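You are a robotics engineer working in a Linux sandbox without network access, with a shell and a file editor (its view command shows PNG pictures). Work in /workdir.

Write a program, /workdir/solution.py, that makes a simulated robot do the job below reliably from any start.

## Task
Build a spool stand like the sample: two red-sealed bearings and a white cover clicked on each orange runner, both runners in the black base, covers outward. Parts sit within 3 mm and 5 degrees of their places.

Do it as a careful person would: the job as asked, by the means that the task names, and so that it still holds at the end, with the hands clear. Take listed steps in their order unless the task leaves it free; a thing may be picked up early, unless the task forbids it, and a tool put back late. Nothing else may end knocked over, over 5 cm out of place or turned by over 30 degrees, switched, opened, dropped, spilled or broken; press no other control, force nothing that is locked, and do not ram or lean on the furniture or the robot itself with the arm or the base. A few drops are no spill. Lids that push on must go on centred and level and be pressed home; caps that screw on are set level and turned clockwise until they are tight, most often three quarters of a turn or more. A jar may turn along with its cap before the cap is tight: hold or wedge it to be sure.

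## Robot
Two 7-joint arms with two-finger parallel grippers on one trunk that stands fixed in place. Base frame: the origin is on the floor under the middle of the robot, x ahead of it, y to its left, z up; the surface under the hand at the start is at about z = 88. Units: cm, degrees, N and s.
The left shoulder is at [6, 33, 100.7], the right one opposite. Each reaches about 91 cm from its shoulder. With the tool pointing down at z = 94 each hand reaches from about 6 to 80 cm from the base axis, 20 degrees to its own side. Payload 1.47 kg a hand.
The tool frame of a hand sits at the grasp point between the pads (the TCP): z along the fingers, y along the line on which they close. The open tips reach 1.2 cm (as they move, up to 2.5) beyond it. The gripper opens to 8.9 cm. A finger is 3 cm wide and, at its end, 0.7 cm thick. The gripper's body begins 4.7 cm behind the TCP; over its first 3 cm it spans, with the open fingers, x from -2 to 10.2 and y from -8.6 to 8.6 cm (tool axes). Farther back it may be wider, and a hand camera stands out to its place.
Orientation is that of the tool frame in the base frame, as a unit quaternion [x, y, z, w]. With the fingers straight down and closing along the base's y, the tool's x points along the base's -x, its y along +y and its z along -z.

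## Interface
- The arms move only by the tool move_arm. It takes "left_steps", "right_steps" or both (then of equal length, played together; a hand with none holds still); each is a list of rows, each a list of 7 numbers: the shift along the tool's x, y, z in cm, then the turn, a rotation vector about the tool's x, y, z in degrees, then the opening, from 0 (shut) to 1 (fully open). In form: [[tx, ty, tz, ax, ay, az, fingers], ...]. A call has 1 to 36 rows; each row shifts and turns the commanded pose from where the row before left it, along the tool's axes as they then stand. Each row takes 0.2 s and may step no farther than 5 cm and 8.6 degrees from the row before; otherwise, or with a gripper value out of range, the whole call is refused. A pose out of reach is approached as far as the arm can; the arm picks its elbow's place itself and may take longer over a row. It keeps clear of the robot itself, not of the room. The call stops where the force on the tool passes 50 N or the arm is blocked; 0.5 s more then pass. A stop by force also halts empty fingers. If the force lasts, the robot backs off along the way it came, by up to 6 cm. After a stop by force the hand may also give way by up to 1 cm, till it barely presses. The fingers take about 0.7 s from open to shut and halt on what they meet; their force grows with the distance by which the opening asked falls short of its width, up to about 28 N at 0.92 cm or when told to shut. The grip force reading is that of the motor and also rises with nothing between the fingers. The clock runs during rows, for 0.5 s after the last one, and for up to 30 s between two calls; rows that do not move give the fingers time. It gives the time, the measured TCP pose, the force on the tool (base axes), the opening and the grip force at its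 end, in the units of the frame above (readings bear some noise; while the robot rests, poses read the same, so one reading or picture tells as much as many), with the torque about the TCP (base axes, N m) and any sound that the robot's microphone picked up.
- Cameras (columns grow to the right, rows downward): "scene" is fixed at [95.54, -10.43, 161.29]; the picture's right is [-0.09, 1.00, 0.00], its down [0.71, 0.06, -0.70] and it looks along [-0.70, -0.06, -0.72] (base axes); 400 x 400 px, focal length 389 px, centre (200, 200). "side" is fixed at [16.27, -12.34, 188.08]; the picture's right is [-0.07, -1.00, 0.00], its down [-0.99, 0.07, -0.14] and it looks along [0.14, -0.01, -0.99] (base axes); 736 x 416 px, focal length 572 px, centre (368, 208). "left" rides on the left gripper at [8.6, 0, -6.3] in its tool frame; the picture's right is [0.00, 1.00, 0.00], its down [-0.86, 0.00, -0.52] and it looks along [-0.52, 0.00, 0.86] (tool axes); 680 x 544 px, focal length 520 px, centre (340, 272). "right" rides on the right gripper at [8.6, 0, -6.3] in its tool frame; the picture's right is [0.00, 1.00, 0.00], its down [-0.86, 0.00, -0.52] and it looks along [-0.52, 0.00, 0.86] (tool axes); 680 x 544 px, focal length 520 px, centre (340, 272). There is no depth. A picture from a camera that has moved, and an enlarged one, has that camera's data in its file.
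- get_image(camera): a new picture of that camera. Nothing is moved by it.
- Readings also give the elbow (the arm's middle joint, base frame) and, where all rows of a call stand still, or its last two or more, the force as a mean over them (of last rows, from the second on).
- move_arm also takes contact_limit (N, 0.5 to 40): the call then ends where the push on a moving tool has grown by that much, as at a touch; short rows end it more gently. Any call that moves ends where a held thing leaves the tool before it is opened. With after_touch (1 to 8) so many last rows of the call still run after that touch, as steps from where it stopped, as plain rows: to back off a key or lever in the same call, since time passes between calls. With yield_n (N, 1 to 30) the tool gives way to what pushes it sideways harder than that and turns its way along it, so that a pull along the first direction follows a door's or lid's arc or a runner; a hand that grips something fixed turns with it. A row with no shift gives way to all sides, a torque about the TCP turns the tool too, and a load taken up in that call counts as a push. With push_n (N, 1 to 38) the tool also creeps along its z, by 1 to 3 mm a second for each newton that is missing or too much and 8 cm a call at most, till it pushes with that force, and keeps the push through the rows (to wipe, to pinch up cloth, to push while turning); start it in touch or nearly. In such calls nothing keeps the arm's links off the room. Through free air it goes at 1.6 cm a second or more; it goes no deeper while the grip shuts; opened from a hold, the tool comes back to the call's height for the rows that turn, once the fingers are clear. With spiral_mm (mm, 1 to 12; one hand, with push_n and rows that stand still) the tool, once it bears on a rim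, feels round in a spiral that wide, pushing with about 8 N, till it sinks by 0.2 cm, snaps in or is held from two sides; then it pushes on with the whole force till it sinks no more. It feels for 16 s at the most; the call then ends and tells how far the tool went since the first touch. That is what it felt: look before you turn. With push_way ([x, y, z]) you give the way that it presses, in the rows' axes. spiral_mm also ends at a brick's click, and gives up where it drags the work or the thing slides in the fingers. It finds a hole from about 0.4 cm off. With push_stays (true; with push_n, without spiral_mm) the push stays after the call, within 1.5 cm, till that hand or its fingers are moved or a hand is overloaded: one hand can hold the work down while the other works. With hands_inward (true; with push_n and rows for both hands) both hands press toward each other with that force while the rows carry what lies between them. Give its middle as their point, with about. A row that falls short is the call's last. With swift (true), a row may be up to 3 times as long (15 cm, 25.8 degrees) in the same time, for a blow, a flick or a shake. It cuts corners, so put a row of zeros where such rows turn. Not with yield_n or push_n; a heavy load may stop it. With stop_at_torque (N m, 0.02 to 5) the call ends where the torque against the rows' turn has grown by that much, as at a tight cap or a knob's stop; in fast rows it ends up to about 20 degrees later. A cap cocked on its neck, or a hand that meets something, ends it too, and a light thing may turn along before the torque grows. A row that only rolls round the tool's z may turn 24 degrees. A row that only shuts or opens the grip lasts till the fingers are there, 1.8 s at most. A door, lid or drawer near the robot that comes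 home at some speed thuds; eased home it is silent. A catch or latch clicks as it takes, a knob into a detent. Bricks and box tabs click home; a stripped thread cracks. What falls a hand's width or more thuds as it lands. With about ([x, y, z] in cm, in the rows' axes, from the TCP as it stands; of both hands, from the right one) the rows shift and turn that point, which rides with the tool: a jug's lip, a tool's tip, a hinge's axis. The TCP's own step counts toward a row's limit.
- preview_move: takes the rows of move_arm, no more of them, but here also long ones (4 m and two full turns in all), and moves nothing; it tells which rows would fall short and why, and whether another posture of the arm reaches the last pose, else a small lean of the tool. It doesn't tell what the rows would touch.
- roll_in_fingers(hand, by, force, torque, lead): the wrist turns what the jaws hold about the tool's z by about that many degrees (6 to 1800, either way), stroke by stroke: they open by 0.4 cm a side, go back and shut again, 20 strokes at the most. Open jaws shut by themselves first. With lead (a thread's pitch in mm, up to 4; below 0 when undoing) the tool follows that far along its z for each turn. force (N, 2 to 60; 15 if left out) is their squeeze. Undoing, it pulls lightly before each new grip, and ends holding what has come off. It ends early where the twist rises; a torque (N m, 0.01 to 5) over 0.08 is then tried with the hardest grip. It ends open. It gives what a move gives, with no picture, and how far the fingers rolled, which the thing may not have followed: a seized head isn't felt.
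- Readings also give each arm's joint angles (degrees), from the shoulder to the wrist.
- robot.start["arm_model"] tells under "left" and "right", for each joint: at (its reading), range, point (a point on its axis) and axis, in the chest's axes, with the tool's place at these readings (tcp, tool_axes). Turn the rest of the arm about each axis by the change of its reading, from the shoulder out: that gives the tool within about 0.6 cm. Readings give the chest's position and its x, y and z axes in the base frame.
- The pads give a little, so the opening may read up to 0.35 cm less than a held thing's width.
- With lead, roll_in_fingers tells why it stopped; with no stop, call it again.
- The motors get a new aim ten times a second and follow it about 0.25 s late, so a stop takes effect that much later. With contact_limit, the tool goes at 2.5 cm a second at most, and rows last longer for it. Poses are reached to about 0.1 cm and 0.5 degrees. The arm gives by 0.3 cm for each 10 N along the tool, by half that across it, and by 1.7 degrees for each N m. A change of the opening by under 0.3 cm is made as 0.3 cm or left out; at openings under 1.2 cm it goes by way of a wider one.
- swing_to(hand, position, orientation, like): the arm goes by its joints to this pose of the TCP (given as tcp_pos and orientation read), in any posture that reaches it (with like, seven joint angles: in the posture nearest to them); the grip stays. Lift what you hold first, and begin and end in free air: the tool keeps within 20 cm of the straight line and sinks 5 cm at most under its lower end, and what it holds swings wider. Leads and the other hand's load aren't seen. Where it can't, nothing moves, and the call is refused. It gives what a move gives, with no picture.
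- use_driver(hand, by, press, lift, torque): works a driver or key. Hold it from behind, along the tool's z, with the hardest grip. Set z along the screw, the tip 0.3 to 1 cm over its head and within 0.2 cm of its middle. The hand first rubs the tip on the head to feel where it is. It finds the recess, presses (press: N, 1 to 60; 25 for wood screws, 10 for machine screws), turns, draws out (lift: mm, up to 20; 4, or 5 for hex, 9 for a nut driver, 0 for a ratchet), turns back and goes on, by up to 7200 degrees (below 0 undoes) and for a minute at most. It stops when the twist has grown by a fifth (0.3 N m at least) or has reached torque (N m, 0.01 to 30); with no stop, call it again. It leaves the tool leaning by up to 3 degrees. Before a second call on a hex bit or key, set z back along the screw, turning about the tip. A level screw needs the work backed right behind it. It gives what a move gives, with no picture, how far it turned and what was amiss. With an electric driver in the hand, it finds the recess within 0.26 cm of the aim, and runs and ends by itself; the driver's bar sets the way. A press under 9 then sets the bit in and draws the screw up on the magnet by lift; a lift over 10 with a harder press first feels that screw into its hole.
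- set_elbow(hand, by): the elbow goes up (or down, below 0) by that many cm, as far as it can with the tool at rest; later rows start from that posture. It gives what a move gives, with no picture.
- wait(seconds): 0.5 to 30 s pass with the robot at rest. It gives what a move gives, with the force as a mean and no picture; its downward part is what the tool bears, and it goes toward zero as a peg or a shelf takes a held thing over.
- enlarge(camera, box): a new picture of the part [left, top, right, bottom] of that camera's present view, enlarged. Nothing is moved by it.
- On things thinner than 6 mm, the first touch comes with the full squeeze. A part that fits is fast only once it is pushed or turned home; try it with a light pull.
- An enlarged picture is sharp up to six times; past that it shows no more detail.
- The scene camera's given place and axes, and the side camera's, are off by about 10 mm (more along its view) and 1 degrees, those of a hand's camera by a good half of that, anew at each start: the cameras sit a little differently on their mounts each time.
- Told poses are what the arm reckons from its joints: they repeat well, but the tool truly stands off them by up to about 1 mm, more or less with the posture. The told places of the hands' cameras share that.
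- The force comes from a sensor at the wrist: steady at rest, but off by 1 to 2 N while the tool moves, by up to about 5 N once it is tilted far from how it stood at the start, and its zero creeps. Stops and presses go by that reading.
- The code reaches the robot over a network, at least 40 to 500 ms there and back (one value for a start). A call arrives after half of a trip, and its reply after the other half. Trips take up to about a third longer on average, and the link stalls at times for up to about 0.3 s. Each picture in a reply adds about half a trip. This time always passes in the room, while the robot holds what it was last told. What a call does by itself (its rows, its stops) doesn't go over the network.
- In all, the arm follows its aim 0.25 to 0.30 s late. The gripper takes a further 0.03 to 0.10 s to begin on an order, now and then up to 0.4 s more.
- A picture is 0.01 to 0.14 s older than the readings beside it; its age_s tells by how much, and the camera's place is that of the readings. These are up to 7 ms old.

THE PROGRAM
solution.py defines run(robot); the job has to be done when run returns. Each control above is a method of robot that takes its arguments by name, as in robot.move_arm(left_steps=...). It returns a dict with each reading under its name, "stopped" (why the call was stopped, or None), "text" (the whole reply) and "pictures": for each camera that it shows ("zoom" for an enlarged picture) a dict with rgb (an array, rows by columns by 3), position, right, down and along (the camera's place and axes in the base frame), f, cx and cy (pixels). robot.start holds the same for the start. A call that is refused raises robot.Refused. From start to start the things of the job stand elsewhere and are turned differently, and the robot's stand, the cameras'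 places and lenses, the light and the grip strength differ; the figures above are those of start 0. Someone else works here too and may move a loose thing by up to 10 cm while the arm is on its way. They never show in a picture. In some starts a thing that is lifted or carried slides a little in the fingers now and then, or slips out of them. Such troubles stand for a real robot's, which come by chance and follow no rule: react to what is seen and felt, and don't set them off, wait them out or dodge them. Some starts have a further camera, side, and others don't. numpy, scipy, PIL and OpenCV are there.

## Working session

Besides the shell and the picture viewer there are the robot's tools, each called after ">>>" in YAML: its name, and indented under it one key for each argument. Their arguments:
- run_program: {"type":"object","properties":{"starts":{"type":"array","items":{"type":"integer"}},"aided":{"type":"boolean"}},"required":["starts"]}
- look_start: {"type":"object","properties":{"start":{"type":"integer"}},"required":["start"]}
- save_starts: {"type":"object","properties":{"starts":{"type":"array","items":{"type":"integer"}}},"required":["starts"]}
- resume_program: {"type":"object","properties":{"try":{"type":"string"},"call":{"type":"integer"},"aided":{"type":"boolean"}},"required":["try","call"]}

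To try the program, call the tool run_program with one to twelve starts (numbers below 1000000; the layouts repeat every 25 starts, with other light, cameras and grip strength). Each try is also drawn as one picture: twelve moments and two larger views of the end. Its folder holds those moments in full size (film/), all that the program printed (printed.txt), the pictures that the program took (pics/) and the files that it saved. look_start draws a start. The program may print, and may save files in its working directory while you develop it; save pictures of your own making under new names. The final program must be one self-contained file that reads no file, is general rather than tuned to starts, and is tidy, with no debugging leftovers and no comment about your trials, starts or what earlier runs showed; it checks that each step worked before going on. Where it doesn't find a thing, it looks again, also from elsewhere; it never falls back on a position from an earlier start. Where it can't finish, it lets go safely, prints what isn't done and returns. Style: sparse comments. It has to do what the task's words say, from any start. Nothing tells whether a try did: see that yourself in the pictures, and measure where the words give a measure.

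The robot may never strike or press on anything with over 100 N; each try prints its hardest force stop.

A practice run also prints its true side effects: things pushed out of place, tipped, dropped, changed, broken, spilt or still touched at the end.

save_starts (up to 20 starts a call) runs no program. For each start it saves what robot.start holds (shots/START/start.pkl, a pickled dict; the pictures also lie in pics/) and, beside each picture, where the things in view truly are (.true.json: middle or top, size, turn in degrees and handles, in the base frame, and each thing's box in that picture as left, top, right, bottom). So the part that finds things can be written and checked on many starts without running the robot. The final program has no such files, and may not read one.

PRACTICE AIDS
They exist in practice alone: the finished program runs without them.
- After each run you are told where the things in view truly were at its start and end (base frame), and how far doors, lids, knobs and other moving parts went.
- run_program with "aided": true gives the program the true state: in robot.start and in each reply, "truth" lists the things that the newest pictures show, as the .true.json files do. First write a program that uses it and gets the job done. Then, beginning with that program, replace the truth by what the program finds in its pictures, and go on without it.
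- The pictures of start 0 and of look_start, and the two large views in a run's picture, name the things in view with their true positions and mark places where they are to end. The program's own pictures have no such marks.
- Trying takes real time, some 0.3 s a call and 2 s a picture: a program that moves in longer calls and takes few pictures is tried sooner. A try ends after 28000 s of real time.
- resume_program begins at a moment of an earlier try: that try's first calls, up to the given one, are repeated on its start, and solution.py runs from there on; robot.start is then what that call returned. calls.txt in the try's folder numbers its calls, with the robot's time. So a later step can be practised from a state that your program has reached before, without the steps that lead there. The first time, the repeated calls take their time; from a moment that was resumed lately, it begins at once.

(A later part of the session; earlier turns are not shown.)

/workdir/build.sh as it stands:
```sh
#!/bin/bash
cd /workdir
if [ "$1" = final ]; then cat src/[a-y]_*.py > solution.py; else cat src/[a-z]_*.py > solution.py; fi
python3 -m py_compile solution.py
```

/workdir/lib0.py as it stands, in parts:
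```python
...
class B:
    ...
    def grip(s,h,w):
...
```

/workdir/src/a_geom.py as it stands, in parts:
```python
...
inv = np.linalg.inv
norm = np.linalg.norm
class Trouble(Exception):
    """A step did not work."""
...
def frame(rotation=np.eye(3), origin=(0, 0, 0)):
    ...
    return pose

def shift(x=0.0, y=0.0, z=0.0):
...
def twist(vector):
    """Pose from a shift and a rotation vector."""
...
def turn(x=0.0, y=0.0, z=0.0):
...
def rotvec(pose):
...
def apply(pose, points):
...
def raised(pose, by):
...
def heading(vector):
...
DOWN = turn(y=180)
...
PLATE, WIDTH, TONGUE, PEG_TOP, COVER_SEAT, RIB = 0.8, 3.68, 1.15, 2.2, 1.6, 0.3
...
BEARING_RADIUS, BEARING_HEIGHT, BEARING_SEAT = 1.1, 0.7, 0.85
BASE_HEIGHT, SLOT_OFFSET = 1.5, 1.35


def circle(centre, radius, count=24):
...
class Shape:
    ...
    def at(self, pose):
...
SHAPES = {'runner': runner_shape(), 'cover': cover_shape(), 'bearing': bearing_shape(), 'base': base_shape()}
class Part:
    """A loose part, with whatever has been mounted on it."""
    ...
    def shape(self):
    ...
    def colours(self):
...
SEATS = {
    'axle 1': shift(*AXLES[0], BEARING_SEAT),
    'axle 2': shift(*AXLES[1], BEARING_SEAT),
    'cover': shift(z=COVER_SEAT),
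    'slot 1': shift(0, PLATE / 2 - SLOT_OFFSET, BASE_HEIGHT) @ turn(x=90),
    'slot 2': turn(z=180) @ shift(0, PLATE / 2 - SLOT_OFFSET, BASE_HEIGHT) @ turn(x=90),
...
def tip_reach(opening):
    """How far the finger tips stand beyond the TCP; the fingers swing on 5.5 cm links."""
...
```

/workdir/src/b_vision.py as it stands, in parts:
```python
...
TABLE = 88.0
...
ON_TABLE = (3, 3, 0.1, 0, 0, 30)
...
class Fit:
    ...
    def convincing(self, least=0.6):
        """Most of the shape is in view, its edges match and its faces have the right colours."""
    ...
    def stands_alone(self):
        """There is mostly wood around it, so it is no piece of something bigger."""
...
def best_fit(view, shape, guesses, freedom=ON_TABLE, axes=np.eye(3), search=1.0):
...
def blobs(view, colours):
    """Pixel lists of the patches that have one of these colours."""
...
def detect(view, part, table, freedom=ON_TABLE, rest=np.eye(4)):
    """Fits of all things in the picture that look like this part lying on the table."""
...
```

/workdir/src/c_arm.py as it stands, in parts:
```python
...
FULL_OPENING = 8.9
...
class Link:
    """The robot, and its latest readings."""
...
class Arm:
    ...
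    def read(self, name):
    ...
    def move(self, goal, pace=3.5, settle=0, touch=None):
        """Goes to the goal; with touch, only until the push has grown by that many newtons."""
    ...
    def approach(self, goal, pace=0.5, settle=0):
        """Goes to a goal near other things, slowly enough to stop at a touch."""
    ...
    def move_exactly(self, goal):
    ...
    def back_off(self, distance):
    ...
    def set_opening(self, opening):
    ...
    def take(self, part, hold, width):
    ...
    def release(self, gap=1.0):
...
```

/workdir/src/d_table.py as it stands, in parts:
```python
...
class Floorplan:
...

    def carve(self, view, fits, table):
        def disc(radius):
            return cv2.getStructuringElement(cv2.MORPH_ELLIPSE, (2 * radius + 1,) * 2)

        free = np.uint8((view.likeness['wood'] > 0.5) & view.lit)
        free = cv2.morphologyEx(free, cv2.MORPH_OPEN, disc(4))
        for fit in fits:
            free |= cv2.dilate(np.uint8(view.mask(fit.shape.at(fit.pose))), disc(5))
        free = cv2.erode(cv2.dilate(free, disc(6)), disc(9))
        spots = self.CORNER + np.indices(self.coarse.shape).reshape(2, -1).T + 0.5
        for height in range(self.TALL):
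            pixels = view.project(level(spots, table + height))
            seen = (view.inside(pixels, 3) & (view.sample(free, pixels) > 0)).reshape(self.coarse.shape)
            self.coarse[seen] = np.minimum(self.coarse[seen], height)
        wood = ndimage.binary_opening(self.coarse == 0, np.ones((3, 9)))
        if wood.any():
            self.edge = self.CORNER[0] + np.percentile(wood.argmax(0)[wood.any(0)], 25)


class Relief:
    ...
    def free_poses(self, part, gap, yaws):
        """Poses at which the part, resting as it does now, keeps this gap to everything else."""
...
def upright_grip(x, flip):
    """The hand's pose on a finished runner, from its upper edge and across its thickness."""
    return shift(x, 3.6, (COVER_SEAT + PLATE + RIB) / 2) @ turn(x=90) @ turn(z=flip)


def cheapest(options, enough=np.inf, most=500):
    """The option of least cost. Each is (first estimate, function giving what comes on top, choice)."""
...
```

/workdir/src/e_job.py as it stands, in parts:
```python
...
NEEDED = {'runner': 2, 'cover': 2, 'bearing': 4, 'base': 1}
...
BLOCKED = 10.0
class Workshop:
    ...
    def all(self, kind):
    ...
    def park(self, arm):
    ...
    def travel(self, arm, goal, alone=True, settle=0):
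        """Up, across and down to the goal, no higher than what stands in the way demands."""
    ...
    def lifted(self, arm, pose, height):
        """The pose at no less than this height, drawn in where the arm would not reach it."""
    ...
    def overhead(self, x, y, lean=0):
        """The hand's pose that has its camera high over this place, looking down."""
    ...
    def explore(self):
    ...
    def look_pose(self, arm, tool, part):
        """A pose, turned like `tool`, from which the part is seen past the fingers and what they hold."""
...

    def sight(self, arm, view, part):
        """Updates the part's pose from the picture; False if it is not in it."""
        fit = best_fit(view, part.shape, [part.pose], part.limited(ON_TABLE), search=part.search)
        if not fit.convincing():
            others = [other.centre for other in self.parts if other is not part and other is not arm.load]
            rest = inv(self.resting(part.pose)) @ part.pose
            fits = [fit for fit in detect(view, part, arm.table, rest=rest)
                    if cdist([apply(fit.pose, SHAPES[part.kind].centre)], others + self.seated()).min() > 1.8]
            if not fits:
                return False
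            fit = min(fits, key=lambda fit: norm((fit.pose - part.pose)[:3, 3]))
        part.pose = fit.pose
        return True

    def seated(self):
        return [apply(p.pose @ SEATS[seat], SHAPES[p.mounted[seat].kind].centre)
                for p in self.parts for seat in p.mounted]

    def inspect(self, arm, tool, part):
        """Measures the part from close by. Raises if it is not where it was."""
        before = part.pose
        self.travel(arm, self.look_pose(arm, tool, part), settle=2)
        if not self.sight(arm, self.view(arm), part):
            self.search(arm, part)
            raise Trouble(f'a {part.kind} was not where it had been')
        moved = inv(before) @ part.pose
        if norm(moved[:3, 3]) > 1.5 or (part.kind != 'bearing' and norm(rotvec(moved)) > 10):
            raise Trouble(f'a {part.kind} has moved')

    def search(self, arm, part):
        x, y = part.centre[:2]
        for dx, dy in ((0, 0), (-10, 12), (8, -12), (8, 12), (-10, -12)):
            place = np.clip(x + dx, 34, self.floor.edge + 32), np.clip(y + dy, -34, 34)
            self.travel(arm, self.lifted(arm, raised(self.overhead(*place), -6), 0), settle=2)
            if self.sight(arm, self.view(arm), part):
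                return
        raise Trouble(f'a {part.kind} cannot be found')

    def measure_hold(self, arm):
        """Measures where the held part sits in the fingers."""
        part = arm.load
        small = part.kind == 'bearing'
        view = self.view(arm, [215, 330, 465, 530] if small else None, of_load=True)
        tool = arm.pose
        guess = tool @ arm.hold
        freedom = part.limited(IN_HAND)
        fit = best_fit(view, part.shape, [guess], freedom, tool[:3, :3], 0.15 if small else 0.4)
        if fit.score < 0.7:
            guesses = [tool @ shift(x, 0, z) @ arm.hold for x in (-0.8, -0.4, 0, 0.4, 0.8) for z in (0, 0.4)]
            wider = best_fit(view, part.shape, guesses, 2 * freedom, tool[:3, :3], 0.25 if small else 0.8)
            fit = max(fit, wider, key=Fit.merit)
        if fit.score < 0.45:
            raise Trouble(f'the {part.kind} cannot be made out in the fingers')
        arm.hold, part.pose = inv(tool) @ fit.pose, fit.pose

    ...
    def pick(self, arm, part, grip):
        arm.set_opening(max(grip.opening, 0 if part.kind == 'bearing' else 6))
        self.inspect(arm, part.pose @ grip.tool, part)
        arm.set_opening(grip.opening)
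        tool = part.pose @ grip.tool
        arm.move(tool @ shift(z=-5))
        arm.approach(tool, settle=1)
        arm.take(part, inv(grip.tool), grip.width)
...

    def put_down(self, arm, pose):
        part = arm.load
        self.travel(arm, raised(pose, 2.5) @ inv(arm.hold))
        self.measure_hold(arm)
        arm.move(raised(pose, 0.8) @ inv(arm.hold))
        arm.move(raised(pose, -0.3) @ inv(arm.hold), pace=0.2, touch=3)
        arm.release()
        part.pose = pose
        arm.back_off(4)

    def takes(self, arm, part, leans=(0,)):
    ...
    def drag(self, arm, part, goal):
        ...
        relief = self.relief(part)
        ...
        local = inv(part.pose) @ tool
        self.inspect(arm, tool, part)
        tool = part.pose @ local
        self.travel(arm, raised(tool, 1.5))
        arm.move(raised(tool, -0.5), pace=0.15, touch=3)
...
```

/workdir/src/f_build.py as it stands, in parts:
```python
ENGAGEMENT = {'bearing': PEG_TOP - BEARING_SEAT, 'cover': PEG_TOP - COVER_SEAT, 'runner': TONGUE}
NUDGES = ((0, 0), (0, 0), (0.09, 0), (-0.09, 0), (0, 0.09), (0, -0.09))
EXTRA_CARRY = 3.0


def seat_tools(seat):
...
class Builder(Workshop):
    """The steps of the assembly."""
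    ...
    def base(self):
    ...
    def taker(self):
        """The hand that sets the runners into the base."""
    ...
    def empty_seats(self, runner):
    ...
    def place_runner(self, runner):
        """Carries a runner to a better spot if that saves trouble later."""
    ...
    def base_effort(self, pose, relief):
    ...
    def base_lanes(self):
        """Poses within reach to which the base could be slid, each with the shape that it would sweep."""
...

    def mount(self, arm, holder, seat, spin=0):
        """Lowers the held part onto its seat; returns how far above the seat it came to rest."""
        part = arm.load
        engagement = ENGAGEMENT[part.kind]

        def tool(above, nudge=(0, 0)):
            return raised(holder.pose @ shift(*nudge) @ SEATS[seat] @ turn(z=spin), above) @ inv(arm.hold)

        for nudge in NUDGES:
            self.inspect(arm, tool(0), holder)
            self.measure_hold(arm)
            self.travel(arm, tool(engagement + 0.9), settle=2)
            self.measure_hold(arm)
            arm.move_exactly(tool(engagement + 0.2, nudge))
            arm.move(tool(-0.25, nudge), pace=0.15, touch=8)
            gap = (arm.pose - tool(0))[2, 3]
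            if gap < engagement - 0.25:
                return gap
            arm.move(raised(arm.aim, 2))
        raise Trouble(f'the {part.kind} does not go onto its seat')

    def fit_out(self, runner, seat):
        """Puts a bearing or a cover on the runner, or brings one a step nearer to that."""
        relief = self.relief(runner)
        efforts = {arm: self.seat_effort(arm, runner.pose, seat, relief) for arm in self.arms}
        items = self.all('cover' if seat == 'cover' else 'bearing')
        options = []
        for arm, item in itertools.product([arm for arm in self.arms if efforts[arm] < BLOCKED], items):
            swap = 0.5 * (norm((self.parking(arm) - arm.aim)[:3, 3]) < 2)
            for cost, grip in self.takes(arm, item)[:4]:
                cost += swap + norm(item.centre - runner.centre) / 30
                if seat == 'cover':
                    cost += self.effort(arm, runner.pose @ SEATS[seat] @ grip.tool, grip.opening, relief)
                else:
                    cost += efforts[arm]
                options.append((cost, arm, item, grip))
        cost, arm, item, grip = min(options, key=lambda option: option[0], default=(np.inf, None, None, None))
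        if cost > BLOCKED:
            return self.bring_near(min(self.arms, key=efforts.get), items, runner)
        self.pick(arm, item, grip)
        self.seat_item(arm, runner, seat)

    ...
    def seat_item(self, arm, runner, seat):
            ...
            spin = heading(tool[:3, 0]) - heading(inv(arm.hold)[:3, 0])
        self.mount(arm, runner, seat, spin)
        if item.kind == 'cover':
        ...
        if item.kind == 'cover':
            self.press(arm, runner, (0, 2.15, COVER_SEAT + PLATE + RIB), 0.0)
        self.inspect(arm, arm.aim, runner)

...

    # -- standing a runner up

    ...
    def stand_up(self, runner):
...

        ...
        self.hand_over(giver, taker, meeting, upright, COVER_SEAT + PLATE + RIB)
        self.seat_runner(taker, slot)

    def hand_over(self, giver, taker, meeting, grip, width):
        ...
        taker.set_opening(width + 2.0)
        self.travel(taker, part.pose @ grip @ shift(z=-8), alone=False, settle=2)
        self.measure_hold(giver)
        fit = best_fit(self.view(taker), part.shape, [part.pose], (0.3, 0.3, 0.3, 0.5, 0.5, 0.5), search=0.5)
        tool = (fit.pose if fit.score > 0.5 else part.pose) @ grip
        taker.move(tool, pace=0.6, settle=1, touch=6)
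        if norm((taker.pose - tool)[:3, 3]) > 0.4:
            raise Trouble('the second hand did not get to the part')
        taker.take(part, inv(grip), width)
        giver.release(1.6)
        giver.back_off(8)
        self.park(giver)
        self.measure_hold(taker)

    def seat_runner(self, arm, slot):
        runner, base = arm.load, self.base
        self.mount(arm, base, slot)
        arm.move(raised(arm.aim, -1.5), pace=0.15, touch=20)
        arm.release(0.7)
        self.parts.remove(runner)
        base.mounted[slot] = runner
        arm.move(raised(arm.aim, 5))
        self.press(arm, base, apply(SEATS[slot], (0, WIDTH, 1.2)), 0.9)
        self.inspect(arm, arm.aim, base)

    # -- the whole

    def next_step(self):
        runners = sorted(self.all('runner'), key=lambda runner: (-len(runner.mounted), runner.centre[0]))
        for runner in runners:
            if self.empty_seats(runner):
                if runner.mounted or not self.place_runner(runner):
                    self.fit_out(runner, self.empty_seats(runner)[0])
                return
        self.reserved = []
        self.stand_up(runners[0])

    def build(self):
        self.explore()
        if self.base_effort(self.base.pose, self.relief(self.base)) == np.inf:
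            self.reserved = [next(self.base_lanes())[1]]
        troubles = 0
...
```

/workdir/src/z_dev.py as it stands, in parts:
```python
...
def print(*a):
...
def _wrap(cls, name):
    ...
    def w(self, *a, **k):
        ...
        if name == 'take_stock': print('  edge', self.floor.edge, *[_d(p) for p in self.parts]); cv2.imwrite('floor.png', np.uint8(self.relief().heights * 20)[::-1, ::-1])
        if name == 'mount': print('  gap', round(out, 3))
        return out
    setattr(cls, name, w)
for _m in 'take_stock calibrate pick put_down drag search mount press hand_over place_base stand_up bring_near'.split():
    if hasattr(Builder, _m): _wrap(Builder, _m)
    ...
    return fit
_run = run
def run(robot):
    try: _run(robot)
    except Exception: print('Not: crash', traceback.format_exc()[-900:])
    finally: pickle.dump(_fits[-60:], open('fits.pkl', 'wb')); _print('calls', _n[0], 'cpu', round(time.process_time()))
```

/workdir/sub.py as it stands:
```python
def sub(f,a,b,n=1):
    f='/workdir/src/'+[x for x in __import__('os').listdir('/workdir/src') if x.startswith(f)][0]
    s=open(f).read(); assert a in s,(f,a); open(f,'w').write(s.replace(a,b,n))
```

View /workdir/runs/009_start2/film.png

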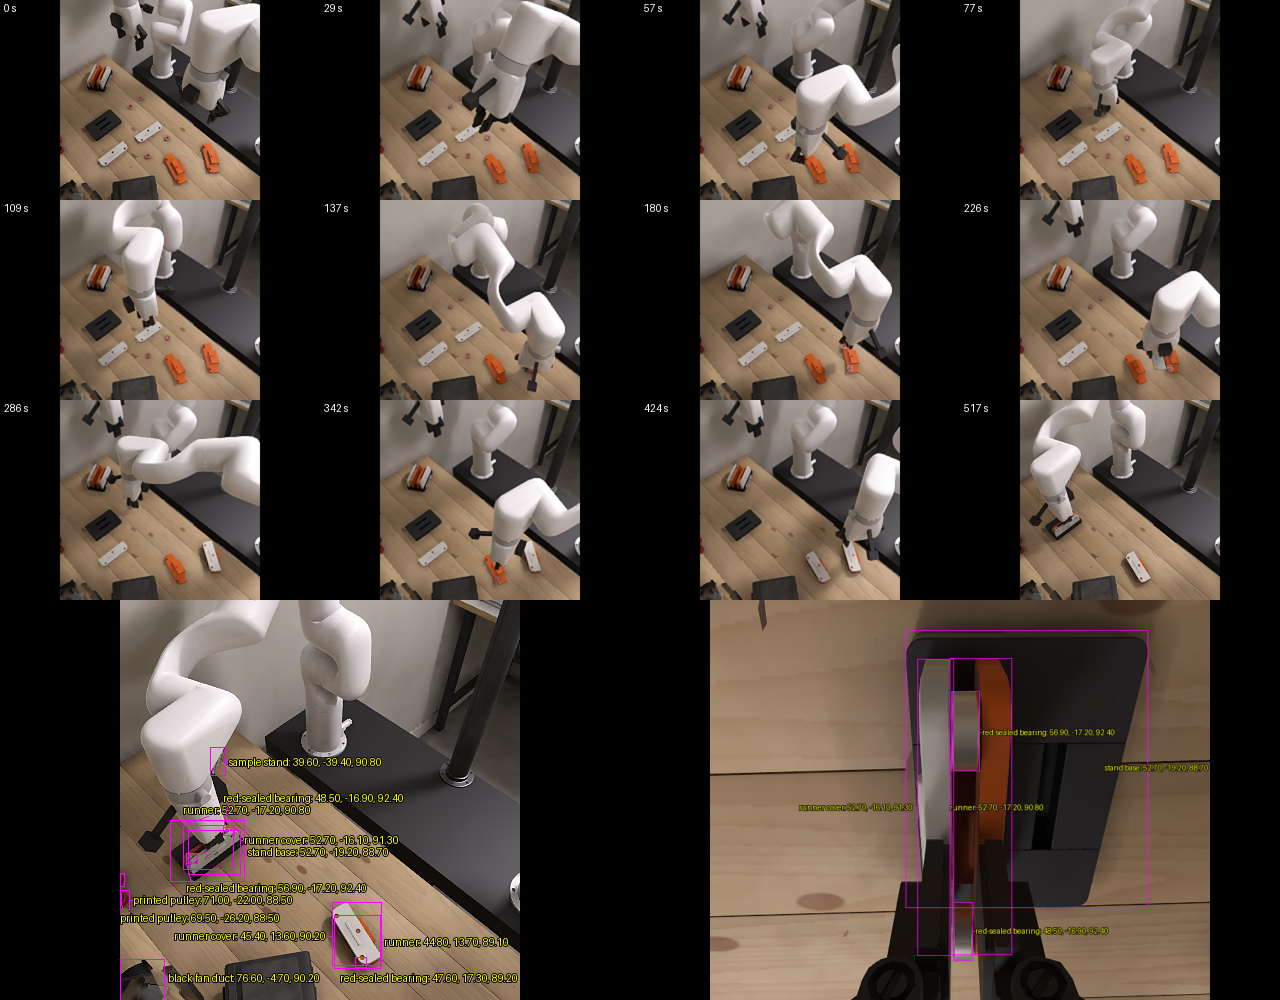

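```bash
cd /workdir
python3 - <<'E'
from sub import sub
# ---- parts
sub('a',"""        self.mounted = {}
        self.search""","""        self.mounted = {}
        self.fastened = self.lost = self.fallen = False
        self.search""")
sub('a',"""    def limited(self, freedom):""","""    @property
    def rests(self):
        \"\"\"The ways in which it may lie.\"\"\"
        if self.kind == 'bearing' or not self.fallen:
            return [np.eye(4)]
        return [turn(x=angle) for angle in ((0, 180, 90, -90) if self.fastened else (0, 180))]

    def fall(self):
        self.lost = self.fallen = True
        self.pose = shift(*self.centre[:2], TABLE) @ turn(z=heading(self.pose[:3, 0]))

    def limited(self, freedom):""")
sub('a',"UP = np.array([0.0, 0.0, 1.0])","UP = np.array([0.0, 0.0, 1.0])\nTABLE = 88.0")
sub('b',"TABLE = 88.0\n","")
sub('b',"ON_TABLE = (3, 3, 0.1, 0, 0, 30)\n","ON_TABLE = (3, 3, 0.1, 0, 0, 30)\nANYHOW = (3, 3, 1.5, 10, 10, 30)\n")
sub('b','''def blobs(view, colours):
    """Pixel lists of the patches that have one of these colours."""
    mask = np.uint8((sum(view.likeness[colour] for colour in colours) > 0.5) & ~view.mask(view.blockers))
''','''def blobs(view, colours, known):
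    """Pixel lists of the patches that have one of these colours and belong to no known shape."""
    mask = np.uint8((sum(view.likeness[colour] for colour in colours) > 0.5) & ~view.mask(sum(known, view.blockers)))
''')
sub('b',"def detect(view, part, table, freedom=ON_TABLE, rest=np.eye(4)):","def detect(view, part, table, freedom=ON_TABLE, rest=np.eye(4), known=()):")
sub('b',"for pixels in blobs(view, part.colours):","for pixels in blobs(view, part.colours, known):")
sub('b',"""        if fit.convincing() and (part.kind == 'bearing' or fit.stands_alone()):
            found.append(fit)
    return found
""","""        if fit.convincing():
            found.append(fit)
    return found


def detect_loose(view, table, freedom):
    return [(kind, fit) for kind in SHAPES for fit in detect(view, Part(kind), table, freedom)
            if kind == 'bearing' or fit.stands_alone()]
""")
sub('e',"fits = [(kind, fit) for kind in NEEDED for fit in detect(view, Part(kind), arm.table, freedom)]","fits = detect_loose(view, arm.table, freedom)")
sub('e',"for fit in (fit for kind in NEEDED for fit in detect(view, Part(kind), arm.table, freedom)):","for _, fit in detect_loose(view, arm.table, freedom):")
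# ---- arm
sub('c',"""        self.robot, self.readings = robot, dict(robot.start)
""","""        self.robot, self.readings, self.snaps = robot, dict(robot.start), 0
""")
sub('c',"""        self.readings.update(reply)
""","""        self.readings.update(reply)
        self.snaps += 'snap' in str(reply.get('heard'))
""")
sub('c',"""        astray = bool(reply['stopped']) or norm(miss[:3, 3]) > 0.25 or norm(rotvec(miss)) > 1.5
        self.aim = self.pose if astray else goal @ twist(0.6 * np.r_[miss[:3, 3], rotvec(miss)])
""","""        if not reply['stopped'] and norm(self.read('wrist_force')) > 4:
            self.aim = goal
        elif reply['stopped'] or norm(miss[:3, 3]) > 0.25 or norm(rotvec(miss)) > 1.5:
            self.aim = self.pose
        else:
            self.aim = goal @ twist(0.6 * np.r_[miss[:3, 3], rotvec(miss)])
""")
sub('c',"""        for _ in range(4):
            self.move(goal, pace=1.5, settle=2)
            miss = inv(goal) @ self.pose
            if norm(miss[:2, 3]) < 0.04 and abs(miss[2, 3]) < 0.08 and norm(rotvec(miss)) < 0.3:
""","""        for _ in range(3):
            self.move(goal, pace=1.5, settle=2)
            miss = inv(goal) @ self.pose
            if norm(miss[:2, 3]) < 0.06 and abs(miss[2, 3]) < 0.12 and norm(rotvec(miss)) < 0.5:
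""")
sub('c',"""            self.load = None
            raise Trouble(f'a {part.kind} slipped""","""            self.load = None
            part.fall()
            raise Trouble(f'a {part.kind} slipped""")
sub('e',"""        for pose in (first, last):
            if min(norm(pose - arm.aim), norm(pose - goal)) > 0.2:
                arm.move(pose)
        if goal[2, 3] < min(arm.aim[2, 3] - 1, TABLE + 8):
            arm.approach(goal, settle=settle)
        else:
            arm.move(goal, settle=settle)
""","""        if norm(first - arm.aim) > 0.2:
            arm.move(first)
        if norm(last - goal) < 0.7:
            return arm.move(goal, settle=settle)
        arm.move(last)
        arm.approach(goal, settle=settle)
""")
E
python3 - <<'E'
import re
s=open('/workdir/src/e_job.py').read()
a=s.index("    def sight(self"); b=s.index("    def measure_hold")
s=s[:a]+'''    def sight(self, arm, view, part):
        """Updates the part's pose from the picture; False if it is not in it."""
        freedom = ANYHOW if part.fallen else ON_TABLE
        fits = [] if part.lost else [best_fit(view, part.shape, [part.pose], part.limited(freedom), search=part.search)]
        if not (fits and fits[0].convincing()):
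            others = [other for other in self.parts if other not in (part, arm.load) and not other.lost]
            known = [other.shape.at(other.pose) for other in others if set(other.colours) & set(part.colours)]
            fits = [fit for rest in part.rests for fit in detect(view, part, arm.table, freedom, rest, known)
                    if self.may_be(part, fit.pose, others)]
        if fits:
            part.pose, part.lost = max(fits, key=lambda fit: fit.score).pose, False
        return bool(fits)

    def may_be(self, part, pose, others):
        """Rules out the sample, and other parts of the same kind."""
        centre = apply(pose, SHAPES[part.kind].centre)
        twins = [other.centre for other in others if other.kind == part.kind]
        twins += [apply(other.pose @ SEATS[seat], SHAPES[part.kind].centre)
                  for other in others for seat, item in other.mounted.items() if item.kind == part.kind]
        return self.floor.height(centre) < 3 and all(norm(centre - twin) > 1.5 for twin in twins)

    def inspect(self, arm, tool, part):
        """Measures the part from close by; returns the picture, or None if the part had moved."""
        before = part.pose
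        self.travel(arm, self.look_pose(arm, tool, part), settle=2)
        view = self.view(arm)
        if not self.sight(arm, view, part):
            part.lost = True
            self.search(arm, part)
            return None
        moved = inv(before) @ part.pose
        return view if norm(moved[:3, 3]) < 1.5 and (part.kind == 'bearing' or norm(rotvec(moved)) < 10) else None

    def search(self, arm, part):
        x, y = part.centre[:2]
        for dx, dy, lean in ((0, 0, 0), (-6, 10, 0), (6, -10, 0), (-8, 0, 20), (8, 14, 0), (-10, -14, 0)):
            place = np.clip(x + dx, 34, self.floor.edge + 32), np.clip(y + dy, -32, 32)
            self.travel(arm, self.lifted(arm, raised(self.overhead(*place, lean), -6), 0), settle=2)
            if self.sight(arm, self.view(arm), part):
                return
        part.fallen = True
        raise Trouble(f'a {part.kind} cannot be found')

'''+s[b:]
s=s.replace("""        self.inspect(arm, part.pose @ grip.tool, part)
        arm.set_opening(grip.opening)
""","""        if not self.inspect(arm, part.pose @ grip.tool, part):
            raise Trouble(f'a {part.kind} has moved')
        arm.set_opening(grip.opening)
""")
s=s.replace("""        self.inspect(arm, tool, part)
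        tool = part.pose @ local
""","""        if not self.inspect(arm, tool, part):
            raise Trouble(f'the {part.kind} has moved')
        tool = part.pose @ local
""")
s=s.replace("""        part.pose = pose
        arm.back_off(4)
""","""        part.pose, part.fallen = pose, False
        arm.back_off(4)

    def put_aside(self, arm):
        \"\"\"Lays what the hand holds on the nearest free spot.\"\"\"
        part = arm.load
        level_hand = frame(turn(z=heading(arm.pose[:3, 0]) + 180)[:3, :3] @ DOWN[:3, :3], arm.pose[:3, 3])
        face = (level_hand @ arm.hold)[2, 2]
        upright = abs(face) < 0.7
        lying = turn(z=heading(part.pose[:3, 0])) @ turn(x=50 if upright else 0 if face > 0 else 180)
        part.pose = shift(*part.centre[:2], arm.table - apply(lying, part.shape.points)[:, 2].min()) @ lying
        relief = self.relief(part, extra=self.reserved)

        def effort(pose):
            return self.effort(arm, pose @ inv(arm.hold), arm.opening + 1, relief)

        options = [(norm((pose - part.pose)[:3, 3]) / 10 + max(self.floor.edge + 10 - pose[0, 3], 0) / 3, pose)
                   for pose in relief.free_poses(part, 2.5 if upright else 1.5, range(0, 360, 45))]
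        pose, _ = cheapest((cost, lambda pose=pose: effort(pose), pose) for cost, pose in options)
        if pose is None:
            raise Trouble(f'there is no room for the {part.kind}')
        self.put_down(arm, pose, measured=False)
        part.lost = part.fallen = True
""")
s=s.replace("""    def put_down(self, arm, pose):
        part = arm.load
        self.travel(arm, raised(pose, 2.5) @ inv(arm.hold))
        self.measure_hold(arm)
        arm.move(raised(pose, 0.8) @ inv(arm.hold))
        arm.move(raised(pose, -0.3) @ inv(arm.hold), pace=0.2, touch=3)
""","""    def put_down(self, arm, pose, measured=True):
        part = arm.load
        self.travel(arm, raised(pose, 2.5) @ inv(arm.hold), settle=2)
        if measured:
            self.measure_hold(arm)
            arm.move(raised(pose, 1.2) @ inv(arm.hold))
        arm.move(raised(pose, -0.4) @ inv(arm.hold), pace=0.2, touch=3)
""")
open('/workdir/src/e_job.py','w').write(s)
from sub import sub
sub('d','''    def carve(self''','''    def height(self, point):
        cell = np.floor(point[:2] - self.CORNER).astype(int)
        return self.coarse[tuple(np.clip(cell, 0, np.array(self.coarse.shape) - 1))]

    def carve(self''')
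s=open('/workdir/src/f_build.py').read()
a=s.index("    def mount(self"); b=s.index("    def fit_out")
s=s[:a]+'''    def mount(self, arm, holder, seat, spin=0):
        """Lowers the held part onto its seat, and lets go once it is down."""
        part = arm.load
        engagement = ENGAGEMENT[part.kind]

        def tool(above, nudge=(0, 0)):
            return raised(holder.pose @ shift(*nudge) @ SEATS[seat] @ turn(z=spin), above) @ inv(arm.hold)

        for nudge in NUDGES:
            if not self.inspect(arm, tool(0), holder):
                if self.effort(arm, tool(0), arm.opening + 0.8, self.relief(holder, part)) > BLOCKED:
                    raise Trouble(f'the {holder.kind} has moved out of reach')
                continue
            self.measure_hold(arm)
            self.travel(arm, tool(engagement + 0.9), settle=2)
            self.measure_hold(arm)
            arm.move_exactly(tool(engagement + 0.2, nudge))
            arm.move(tool(-0.5, nudge), pace=0.15, touch=8)
            gap = (arm.pose - tool(0))[2, 3]
            print('  gap', round(gap, 3))
            if gap < engagement - 0.27:
                break
            arm.move(raised(arm.aim, 2))
        else:
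            raise Trouble(f'the {part.kind} does not go onto its seat')
        if part.kind == 'runner' or gap > 0.2:
            arm.move(raised(arm.aim, -1.2), pace=0.15, touch=18)
        arm.release(0.7)
        self.attach(holder, seat, part)
        arm.move(raised(arm.aim, 4.5))

    def attach(self, holder, seat, item):
        self.parts.remove(item)
        holder.mounted[seat] = item

    def detach(self, holder, seat):
        item = holder.mounted.pop(seat)
        item.pose, item.fallen = holder.pose @ SEATS[seat], True
        self.parts.append(item)
        return item

    def sits(self, view, holder, seat, item):
        """Whether the picture shows the item on this seat."""
        around = Part(holder.kind)
        around.mounted = {name: other for name, other in holder.mounted.items() if name != seat}
        place, blockers = holder.pose @ SEATS[seat], view.blockers
        view.blockers += around.shape.at(holder.pose)
        fit = best_fit(view, item.shape, [place], item.limited(SEATED), search=0.25)
        view.blockers, off = blockers, inv(place) @ fit.pose
        return fit.score > 0.5 and norm(apply(off, item.shape.centre) - item.shape.centre) < 0.3 and norm(rotvec(off)) < 5

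    def confirm(self, arm, holder, seat):
        for _ in range(2):
            view = self.inspect(arm, arm.aim, holder)
            if view and self.sits(view, holder, seat, holder.mounted[seat]):
                return
        item = self.detach(holder, seat)
        item.lost = True
        raise Trouble(f'a {item.kind} does not sit where it should')

'''+s[b:]
a=s.index("        self.mount(arm, runner, seat, spin)"); b=s.index("    # -- standing a runner up")
s=s[:a]+'''        snaps = self.link.snaps
        self.mount(arm, runner, seat, spin)
        if item.kind == 'cover':
            runner.fastened = self.link.snaps > snaps
        self.confirm(arm, runner, seat)

    def click_cover(self, runner):
        """Presses on the cover's rib with the shut fingers until it snaps."""
        relief, snaps = self.relief(runner), self.link.snaps
        tools = [shift(0, 2.15, THICKNESS + tip_reach(0)) @ turn(z=yaw) @ DOWN for yaw in (0, 180, 90, -90)]
        arm, tool = min(itertools.product(self.arms, tools), key=lambda way: (
            self.effort(way[0], runner.pose @ way[1], 0.0, relief) + norm(runner.pose @ way[1] - way[0].aim) / 20))
        if norm((runner.pose @ tool - arm.aim)[:3, 3]) > 16 and not self.inspect(arm, runner.pose @ tool, runner):
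            return
        tool = runner.pose @ tool
        arm.set_opening(0)
        self.travel(arm, raised(tool, 1.0))
        for force in (28, 40):
            arm.move(raised(tool, -2.2), pace=0.15, touch=force)
            gap = (arm.pose - tool)[2, 3]
            print('  pressed', force, round(gap, 3))
            arm.move(raised(arm.aim, 0.6))
            if self.link.snaps > snaps:
                break
        arm.move(raised(tool, 3))
        runner.fastened = self.link.snaps > snaps or abs(gap + 0.1) < 0.12
        if not runner.fastened:
            self.detach(runner, 'cover')
            raise Trouble('a cover does not snap on')
        self.inspect(arm, arm.aim, runner)

'''+s[b:]
s=s.replace("COVER_SEAT + PLATE + RIB","THICKNESS")
s=s.replace("EXTRA_CARRY = 3.0\n","EXTRA_CARRY = 3.0\nSEATED = (0.2, 0.2, 0.2, 2, 2, 2)\n")
s=s.replace("""        self.seat_runner(taker, slot)
""","""        self.mount(taker, base, slot)
        self.confirm(taker, base, slot)
""")
a=s.index("        self.travel(taker, part.pose @ grip @ shift(z=-8)")
s=s[:a]+'''        self.travel(taker, part.pose @ grip @ shift(z=-8), alone=False, settle=2)
        try:
            self.measure_hold(giver)
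            fit = best_fit(self.view(taker), part.shape, [part.pose], (0.3, 0.3, 0.3, 0.5, 0.5, 0.5), search=0.5)
            tool = (fit.pose if fit.score > 0.5 else part.pose) @ grip
            taker.move(tool @ shift(z=-4.5))
            taker.approach(tool, settle=1)
            taker.take(part, inv(grip), width)
        except Trouble:
            taker.back_off(8)
            raise
        giver.release(1.6)
        giver.back_off(8)
        self.park(giver)
        self.measure_hold(taker)

    # -- the whole

    def find(self, part):
        """Looks for a part that is not where it was: on the seats near by, then on the table."""
        arm = min(self.arms, key=lambda arm: norm(part.centre - arm.chain.shoulder))
        arm.set_opening(FULL_OPENING)
        for holder in self.all('base' if part.kind == 'runner' else 'runner') if part.fallen else []:
            seats = [seat for seat in SEATS if seat.startswith(SEAT_NAMES.get(part.kind, ())) and seat not in holder.mounted
                     and norm((apply(holder.pose @ SEATS[seat], part.shape.centre) - part.centre)[:2]) < 3]
            if seats and not holder.lost:
                tool = shift(*holder.centre) @ turn(z=heading(holder.centre - arm.chain.shoulder) + 180) @ DOWN
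                self.travel(arm, self.look_pose(arm, tool, holder), settle=2)
                view = self.view(arm)
                for seat in seats:
                    if self.sits(view, holder, seat, part):
                        part.lost = False
                        return self.attach(holder, seat, part)
        self.search(arm, part)

    def next_step(self):
        for arm in self.arms:
            if arm.load:
                return self.put_aside(arm)
        for part in self.parts:
            if part.lost:
                return self.find(part)
        runners = sorted(self.all('runner'), key=lambda runner: (-len(runner.mounted), runner.centre[0]))
        for runner in runners:
            if self.empty_seats(runner):
                if runner.mounted or not self.place_runner(runner):
                    self.fit_out(runner, self.empty_seats(runner)[0])
                return
            if not runner.fastened:
                return self.click_cover(runner)
        self.reserved = []
        self.stand_up(runners[0])

    def build(self):
        self.explore()
        if self.base_effort(self.base.pose, self.relief(self.base)) == np.inf:
            self.reserved = [next(self.base_lanes())[1]]
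        troubles = 0
        for _ in range(80):
            if not self.all('runner'):
                break
            try:
                self.next_step()
            except Trouble as trouble:
                print('Trouble:', trouble)
                troubles += 1
                if troubles > 8:
                    raise
        for arm in self.arms:
            self.park(arm)


def run(robot):
    try:
        Builder(robot).build()
        print('Done')
    except Trouble as trouble:
        print('Not finished:', trouble)
'''
s=s.replace("SEATED = (","SEAT_NAMES = {'bearing': 'axle', 'cover': 'cover', 'runner': 'slot'}\nSEATED = (")
open('/workdir/src/f_build.py','w').write(s)
sub('a',"BASE_HEIGHT, SLOT_OFFSET = 1.5, 1.35\n","BASE_HEIGHT, SLOT_OFFSET = 1.5, 1.35\nTHICKNESS = COVER_SEAT + PLATE + RIB\n")
sub('d',"(COVER_SEAT + PLATE + RIB) / 2","THICKNESS / 2")
sub('z',"        if name == 'mount': print('  gap', round(out, 3))\n","")
sub('z',"mount press hand_over","mount click_cover find put_aside hand_over")
sub('z',"""    return r
Link.__call__""","""                if not r['stopped'] and any(w in r['text'] for w in ('short', 'commanded')): print('      TEXT', r['text'][:400].replace('\\n', ' | '))
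    if 'truth' in r and r['truth'] and control in ('get_image',): _truth[0] = r['truth']
    return r
_truth = [None]
Link.__call__""")
sub('z',"""    try: _run(robot)
""","""    try:
        _run(robot)
        r = robot.get_image(camera='scene')
        if 'truth' in r: _judge(r['truth'])
""")
sub('z',"_run = run\n","""def _judge(truth):
    T = truth['things'] if isinstance(truth, dict) else truth
    by = lambda n: [t for t in T if t['name'] == n]
    if not by('stand base'): return _print('JUDGE no base')
    b = by('stand base')[0]; B = inv(shift(*b['centre'][:2], 88) @ turn(z=b['yaw'])); out = []
    for n, want in (('runner', (0, 2.05, 2.77)), ('runner cover', (0, 3.1, 3.34)), ('red-sealed bearing', (4.215, 2.15, 4.45))):
        out.append([round(float(norm(abs(apply(B, t['centre'])) - want)), 2) for t in by(n)])
    _print('JUDGE', out)
_run = run
""")
E
./build.sh
```

```text
(no output)
```

>>> run_program:
  starts: [0,2,3,4]
  aided: true

```text
start 0: the program ran to its end; ended at 90 s after 45 calls; force stops 0; side effects: none; picture: runs/010_start0/film.png
truly, at the start (base frame, cm): stand base middle [40.3, -16.2, 88.7], turned 86.0 degrees; runner middle [29.6, -0.4, 89.1], turned -116.0 degrees; red-sealed bearing middle [31.6, -43.3, 88.3], turned 8.0 degrees; red-sealed bearing middle [27.3, 17.2, 88.3], turned 62.0 degrees; runner middle [44.8, 10.0, 89.1], turned -91.0 degrees; red-sealed bearing middle [37.9, -1.5, 88.3], turned -121.0 degrees; red-sealed bearing middle [29.1, -14.8, 88.3], turned 55.0 degrees; runner cover middle [28.6, -24.6, 88.5], turned 41.0 degrees; runner cover middle [54.6, -18.4, 88.5], turned -14.0 degrees; spares case latch middle [55.6, 17.0, 96.5], slid to 0.0 (shut 0.0, open 2.6); spares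 case lid middle [61.6, 12.7, 97.7], turned to -0.0 degrees (shut 0.0, open 96.0); sample stand middle [40.7, -47.0, 90.8], turned -110.0 degrees; spares case middle [61.4, 12.9, 92.4], turned -125.0 degrees; printer door middle [74.3, -2.1, 105.3], turned to 57.1 degrees (shut 0.0, open 100.0); black fan duct middle [71.6, -9.7, 90.2], turned -99.0 degrees; printed pulley middle [64.5, -31.2, 88.5], turned -90.0 degrees
truly, at the end (base frame, cm): stand base middle [40.3, -16.2, 88.7], turned 86.0 degrees; runner middle [29.6, -0.4, 89.1], turned -116.0 degrees; red-sealed bearing middle [31.6, -43.3, 88.3], turned 8.0 degrees; red-sealed bearing middle [27.3, 17.2, 88.3], turned 62.0 degrees; runner middle [44.8, 10.0, 89.1], turned -91.0 degrees; red-sealed bearing middle [37.9, -1.5, 88.3], turned -121.0 degrees; red-sealed bearing middle [29.1, -14.8, 88.3], turned 55.0 degrees; runner cover middle [28.6, -24.6, 88.5], turned 41.0 degrees; runner cover middle [54.6, -18.4, 88.5], turned -14.0 degrees; sample stand middle [40.7, -47.0, 90.8], turned -110.0 degrees; spares case latch middle [55.6, 17.0, 96.5], slid to 0.0 (shut 0.0, open 2.6); printed pulley middle [64.5, -31.2, 88.5], turned -90.0 degrees; printed pulley middle [66.0, -27.0, 88.5], turned -90.0 degrees; steel parts dish middle [63.5, 36.5, 90.1], turned -90.0 degrees; spares case lid middle [61.6, 12.7, 97.7], turned to -0.0 degrees (shut 0.0, open 96.0); ball bearing middle [66.3, -40.4, 88.3], turned -90.0 degrees
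truly, parts that move: spares case latch slides from 0 (shut) to 26 (open) mm: 0 at the start, 0 to 0 on the way, 0 at the end; spares case lid turns from 0 (shut) to 96 (open) degrees: -0 at the start, -0 to -0 on the way, -0 at the end; printer door turns from 0 (shut) to 100 (open) degrees: 57.1 at the start, 57.1 to 57.1 on the way, 57.1 at the end; bit case lid turns from 0 (shut) to 110 (open) degrees: -0 at the start, -0 to -0 on the way, -0 at the end
Not finished: the right arm fell short: stopped in row 4 (right hand): the arm was blocked; the commanded pose is now the measured one
JUDGE [[17.97, 26.51], [12.51, 11.73], [24.24, 31.39, 11.16, 10.65]]
calls 44 cpu 9

start 2: the program ran to its end; ended at 1527 s after 773 calls; force stops 0; side effects: ss runner is still touched; ss cover is still touched; picture: runs/010_start2/film.png
truly, at the start (base frame, cm): stand base middle [53.0, -19.1, 88.7], turned -1.0 degrees; runner middle [33.6, 19.6, 89.1], turned -127.0 degrees; red-sealed bearing middle [33.7, -18.5, 88.3], turned 28.0 degrees; red-sealed bearing middle [49.3, 2.9, 88.3], turned 44.0 degrees; runner middle [45.4, 13.3, 89.1], turned -108.0 degrees; red-sealed bearing middle [39.6, -18.3, 88.3], turned 5.0 degrees; red-sealed bearing middle [39.1, 2.9, 88.3], turned 96.0 degrees; runner cover middle [42.4, -3.9, 88.5], turned -7.0 degrees; runner cover middle [57.8, -6.5, 88.5], turned -3.0 degrees; sample stand middle [39.6, -39.4, 90.8], turned -146.0 degrees; spares case latch middle [60.6, 22.0, 96.5], slid to 0.0 (shut 0.0, open 2.6); spares case lid middle [66.6, 17.7, 97.7], turned to -0.0 degrees (shut 0.0, open 96.0); spares case middle [66.4, 17.9, 92.4], turned -125.0 degrees; printer door middle [79.3, 2.9, 105.3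], turned to 57.1 degrees (shut 0.0, open 100.0)
truly, at the end (base frame, cm): stand base middle [53.1, -19.0, 88.7], turned -1.0 degrees; runner middle [53.1, -17.0, 90.8], turned 179.0 degrees; red-sealed bearing middle [47.5, -8.8, 115.9], turned -179.0 degrees; red-sealed bearing middle [48.9, -16.8, 92.4], turned -1.0 degrees; runner middle [44.8, -8.7, 112.3], turned 0.0 degrees; red-sealed bearing middle [40.3, -8.8, 111.6], turned 0.0 degrees; red-sealed bearing middle [57.3, -16.9, 92.4], turned -1.0 degrees; runner cover middle [53.1, -15.9, 91.3], turned 179.0 degrees; runner cover middle [44.5, -9.8, 112.8], turned 0.0 degrees; blue plug middle [34.7, 49.9, 88.5], turned -90.0 degrees; spares case latch middle [60.6, 22.0, 96.5], slid to 0.0 (shut 0.0, open 2.6); sample stand middle [39.6, -39.4, 90.8], turned -146.0 degrees; printer door middle [79.3, 2.9, 105.3], turned to 57.1 degrees (shut 0.0, open 100.0); spares case lid middle [66.6, 17.7, 97.7], turned to -0.0 degrees (shut 0.0, open 96.0); printed pulley middle [71.0, -22.0, 88.5], turned -90.0 degrees; printed pulley middle [69.5, -26.2, 88.5], turned -90.0 degrees
truly, parts that move: spares case latch slides from 0 (shut) to 26 (open) mm: 0 at the start, 0 to 0 on the way, 0 at the end; spares case lid turns from 0 (shut) to 96 (open) degrees: -0 at the start, -0 to -0 on the way, -0 at the end; printer door turns from 0 (shut) to 100 (open) degrees: 57.1 at the start, 57.1 to 57.1 on the way, 57.1 at the end; lamp key slides from 0 (shut) to 2 (open) mm: -0 at the start, -0 to -0 on the way, -0 at the end
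Trouble: the runner does not go onto its seat
Trouble: the runner does not go onto its seat
Trouble: the runner does not go onto its seat
Trouble: the runner does not go onto its seat
Trouble: the right arm fell short: stopped in row 17 (right hand): the arm was blocked (hand on something outside); the commanded pose is now the measured one
Trouble: the runner does not go onto its seat
Trouble: the runner does not go onto its seat
Trouble: the right arm fell short: stopped in row 21 (right hand): the arm was blocked (forearm on something outside); the commanded pose is now the measured one
Trouble: the runner does not go onto its seat
Not finished: the runner does not go onto its seat
JUDGE [[0.07, 24.52], [0.07, 23.93], [24.81, 0.06, 22.47, 0.08]]
calls 772 cpu 275

start 3: the program ran to its end; ended at 911 s after 410 calls; force stops 0; side effects: ss runner is still touched; ss cover is still touched; picture: runs/010_start3/film.png
truly, at the start (base frame, cm): stand base middle [70.1, -9.1, 88.7], turned -17.0 degrees; runner middle [55.2, -0.7, 89.1], turned 179.0 degrees; red-sealed bearing middle [49.2, -12.0, 88.3], turned 30.0 degrees; red-sealed bearing middle [76.6, -20.0, 88.3], turned 12.0 degrees; runner middle [65.6, 10.1, 89.1], turned -109.0 degrees; red-sealed bearing middle [53.2, 13.2, 88.3], turned -118.0 degrees; red-sealed bearing middle [56.0, -27.4, 88.3], turned 63.0 degrees; runner cover middle [72.4, -25.5, 88.5], turned -2.0 degrees; runner cover middle [62.7, -22.7, 88.5], turned -90.0 degrees
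truly, at the end (base frame, cm): stand base middle [63.7, -12.2, 88.7], turned -16.0 degrees; runner middle [54.0, -2.4, 111.6], turned -180.0 degrees; red-sealed bearing middle [49.6, -2.3, 110.9], turned 0.0 degrees; red-sealed bearing middle [60.3, -9.0, 92.4], turned -16.0 degrees; runner middle [64.3, -10.2, 90.8], turned 164.0 degrees; red-sealed bearing middle [56.8, -2.3, 115.2], turned -180.0 degrees; red-sealed bearing middle [68.3, -11.3, 92.4], turned -16.0 degrees; runner cover middle [64.6, -9.2, 91.3], turned 164.0 degrees; runner cover middle [53.7, -1.4, 112.1], turned -180.0 degrees; blue plug middle [54.7, 49.9, 88.5], turned -90.0 degrees; spares case latch middle [80.6, 22.0, 96.5], slid to 0.0 (shut 0.0, open 2.6); spares case lid middle [86.6, 17.7, 97.7], turned to -0.0 degrees (shut 0.0, open 96.0)
truly, parts that move: spares case latch slides from 0 (shut) to 26 (open) mm: 0 at the start, 0 to 0 on the way, 0 at the end; spares case lid turns from 0 (shut) to 96 (open) degrees: -0 at the start, -0 to -0 on the way, -0 at the end; printer door turns from 0 (shut) to 100 (open) degrees: 57.1 at the start, 57.1 to 57.1 on the way, 57.1 at the end; lamp key slides from 0 (shut) to 2 (open) mm: -0 at the start, -0 to -0 on the way, -0 at the end; black screwdriver trigger slides from 0 (shut) to 5 (open) mm: -0 at the start, -0 to -0 on the way, -0 at the end
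Trouble: the fingers shut to 1.0 cm on a bearing of 2.2 cm
Trouble: a bearing has moved
Trouble: the fingers shut to 1.0 cm on a bearing of 2.2 cm
Trouble: the right arm fell short: stopped in row 12 (right hand): the arm was blocked; the commanded pose is now the measured one
Trouble: the right arm fell short: stopped in row 3 (right hand): the arm was blocked; the commanded pose is now the measured one
Trouble: the right arm fell short: stopped in row 2 (right hand): the arm was blocked; the commanded pose is now the measured one
Trouble: the right arm fell short: stopped in row 2 (right hand): the arm was blocked; the commanded pose is now the measured one
Trouble: the runner does not go onto its seat
Trouble: the runner does not go onto its seat
Not finished: the runner does not go onto its seat
JUDGE [[24.47, 0.05], [0.06, 24.7], [22.32, 0.08, 23.96, 0.07]]
calls 409 cpu 110

start 4: the program ran to its end; ended at 100 s after 41 calls; force stops 0; side effects: none; picture: runs/010_start4/film.png
truly, at the start (base frame, cm): stand base middle [60.4, -9.8, 88.7], turned -90.0 degrees; runner middle [36.1, 5.4, 89.1], turned -111.0 degrees; red-sealed bearing middle [49.0, -24.6, 88.3], turned 96.0 degrees; red-sealed bearing middle [47.3, -29.0, 88.3], turned 169.0 degrees; runner middle [47.9, 10.6, 89.1], turned -86.0 degrees; red-sealed bearing middle [47.8, -8.9, 88.3], turned 117.0 degrees; red-sealed bearing middle [53.0, 0.1, 88.3], turned -50.0 degrees; runner cover middle [34.5, -21.7, 88.5], turned -84.0 degrees; runner cover middle [36.8, -8.2, 88.5], turned -99.0 degrees; spares case latch middle [60.6, 22.0, 96.5], slid to 0.0 (shut 0.0, open 2.6); spares case lid middle [66.6, 17.7, 97.7], turned to -0.0 degrees (shut 0.0, open 96.0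); sample stand middle [43.4, -41.3, 90.8], turned -103.0 degrees; spares case middle [66.4, 17.9, 92.4], turned -125.0 degrees; printer door middle [79.3, 2.9, 105.3], turned to 57.1 degrees (shut 0.0, open 100.0)
truly, at the end (base frame, cm): stand base middle [60.4, -9.8, 88.7], turned -90.0 degrees; runner middle [36.1, 5.4, 89.1], turned -111.0 degrees; red-sealed bearing middle [49.0, -24.6, 88.3], turned 96.0 degrees; red-sealed bearing middle [47.3, -29.0, 88.3], turned 169.0 degrees; runner middle [47.9, 10.6, 89.1], turned -86.0 degrees; red-sealed bearing middle [47.8, -8.9, 88.3], turned 117.0 degrees; red-sealed bearing middle [53.0, 0.1, 88.3], turned -50.0 degrees; runner cover middle [34.5, -21.7, 88.5], turned -84.0 degrees; runner cover middle [36.8, -8.2, 88.5], turned -99.0 degrees; sample stand middle [43.4, -41.3, 90.8], turned -103.0 degrees; blue plug middle [34.6, 49.9, 88.5], turned -90.0 degrees; spares case latch middle [60.6, 22.0, 96.5], slid to 0.0 (shut 0.0, open 2.6); printed pulley middle [69.5, -26.2, 88.5], turned -90.0 degrees; printed pulley middle [71.0, -22.0, 88.5], turned -90.0 degrees; ball bearing middle [71.3, -35.4, 88.3], turned -90.0 degrees; ball bearing middle [72.8, -31.2, 88.3], turned -90.0 degrees
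truly, parts that move: spares case latch slides from 0 (shut) to 26 (open) mm: 0 at the start, 0 to 0 on the way, 0 at the end; spares case lid turns from 0 (shut) to 96 (open) degrees: -0 at the start, -0 to -0 on the way, -0 at the end; printer door turns from 0 (shut) to 100 (open) degrees: 57.1 at the start, 57.1 to 57.1 on the way, 57.1 at the end; left belt tension knob turns from 0 (shut) to 180 (open) degrees: 180 at the start, 180 to 180 on the way, 180 at the end; right belt tension knob turns from 0 (shut) to 180 (open) degrees: 180 at the start, 180 to 180 on the way, 180 at the end
Not finished: the right arm fell short: stopped in row 7 (right hand): the arm was blocked (forearm on something outside); the commanded pose is now the measured one
JUDGE [[27.0, 22.98], [25.87, 20.76], [14.66, 19.02, 11.72, 8.78]]
calls 40 cpu 9
```

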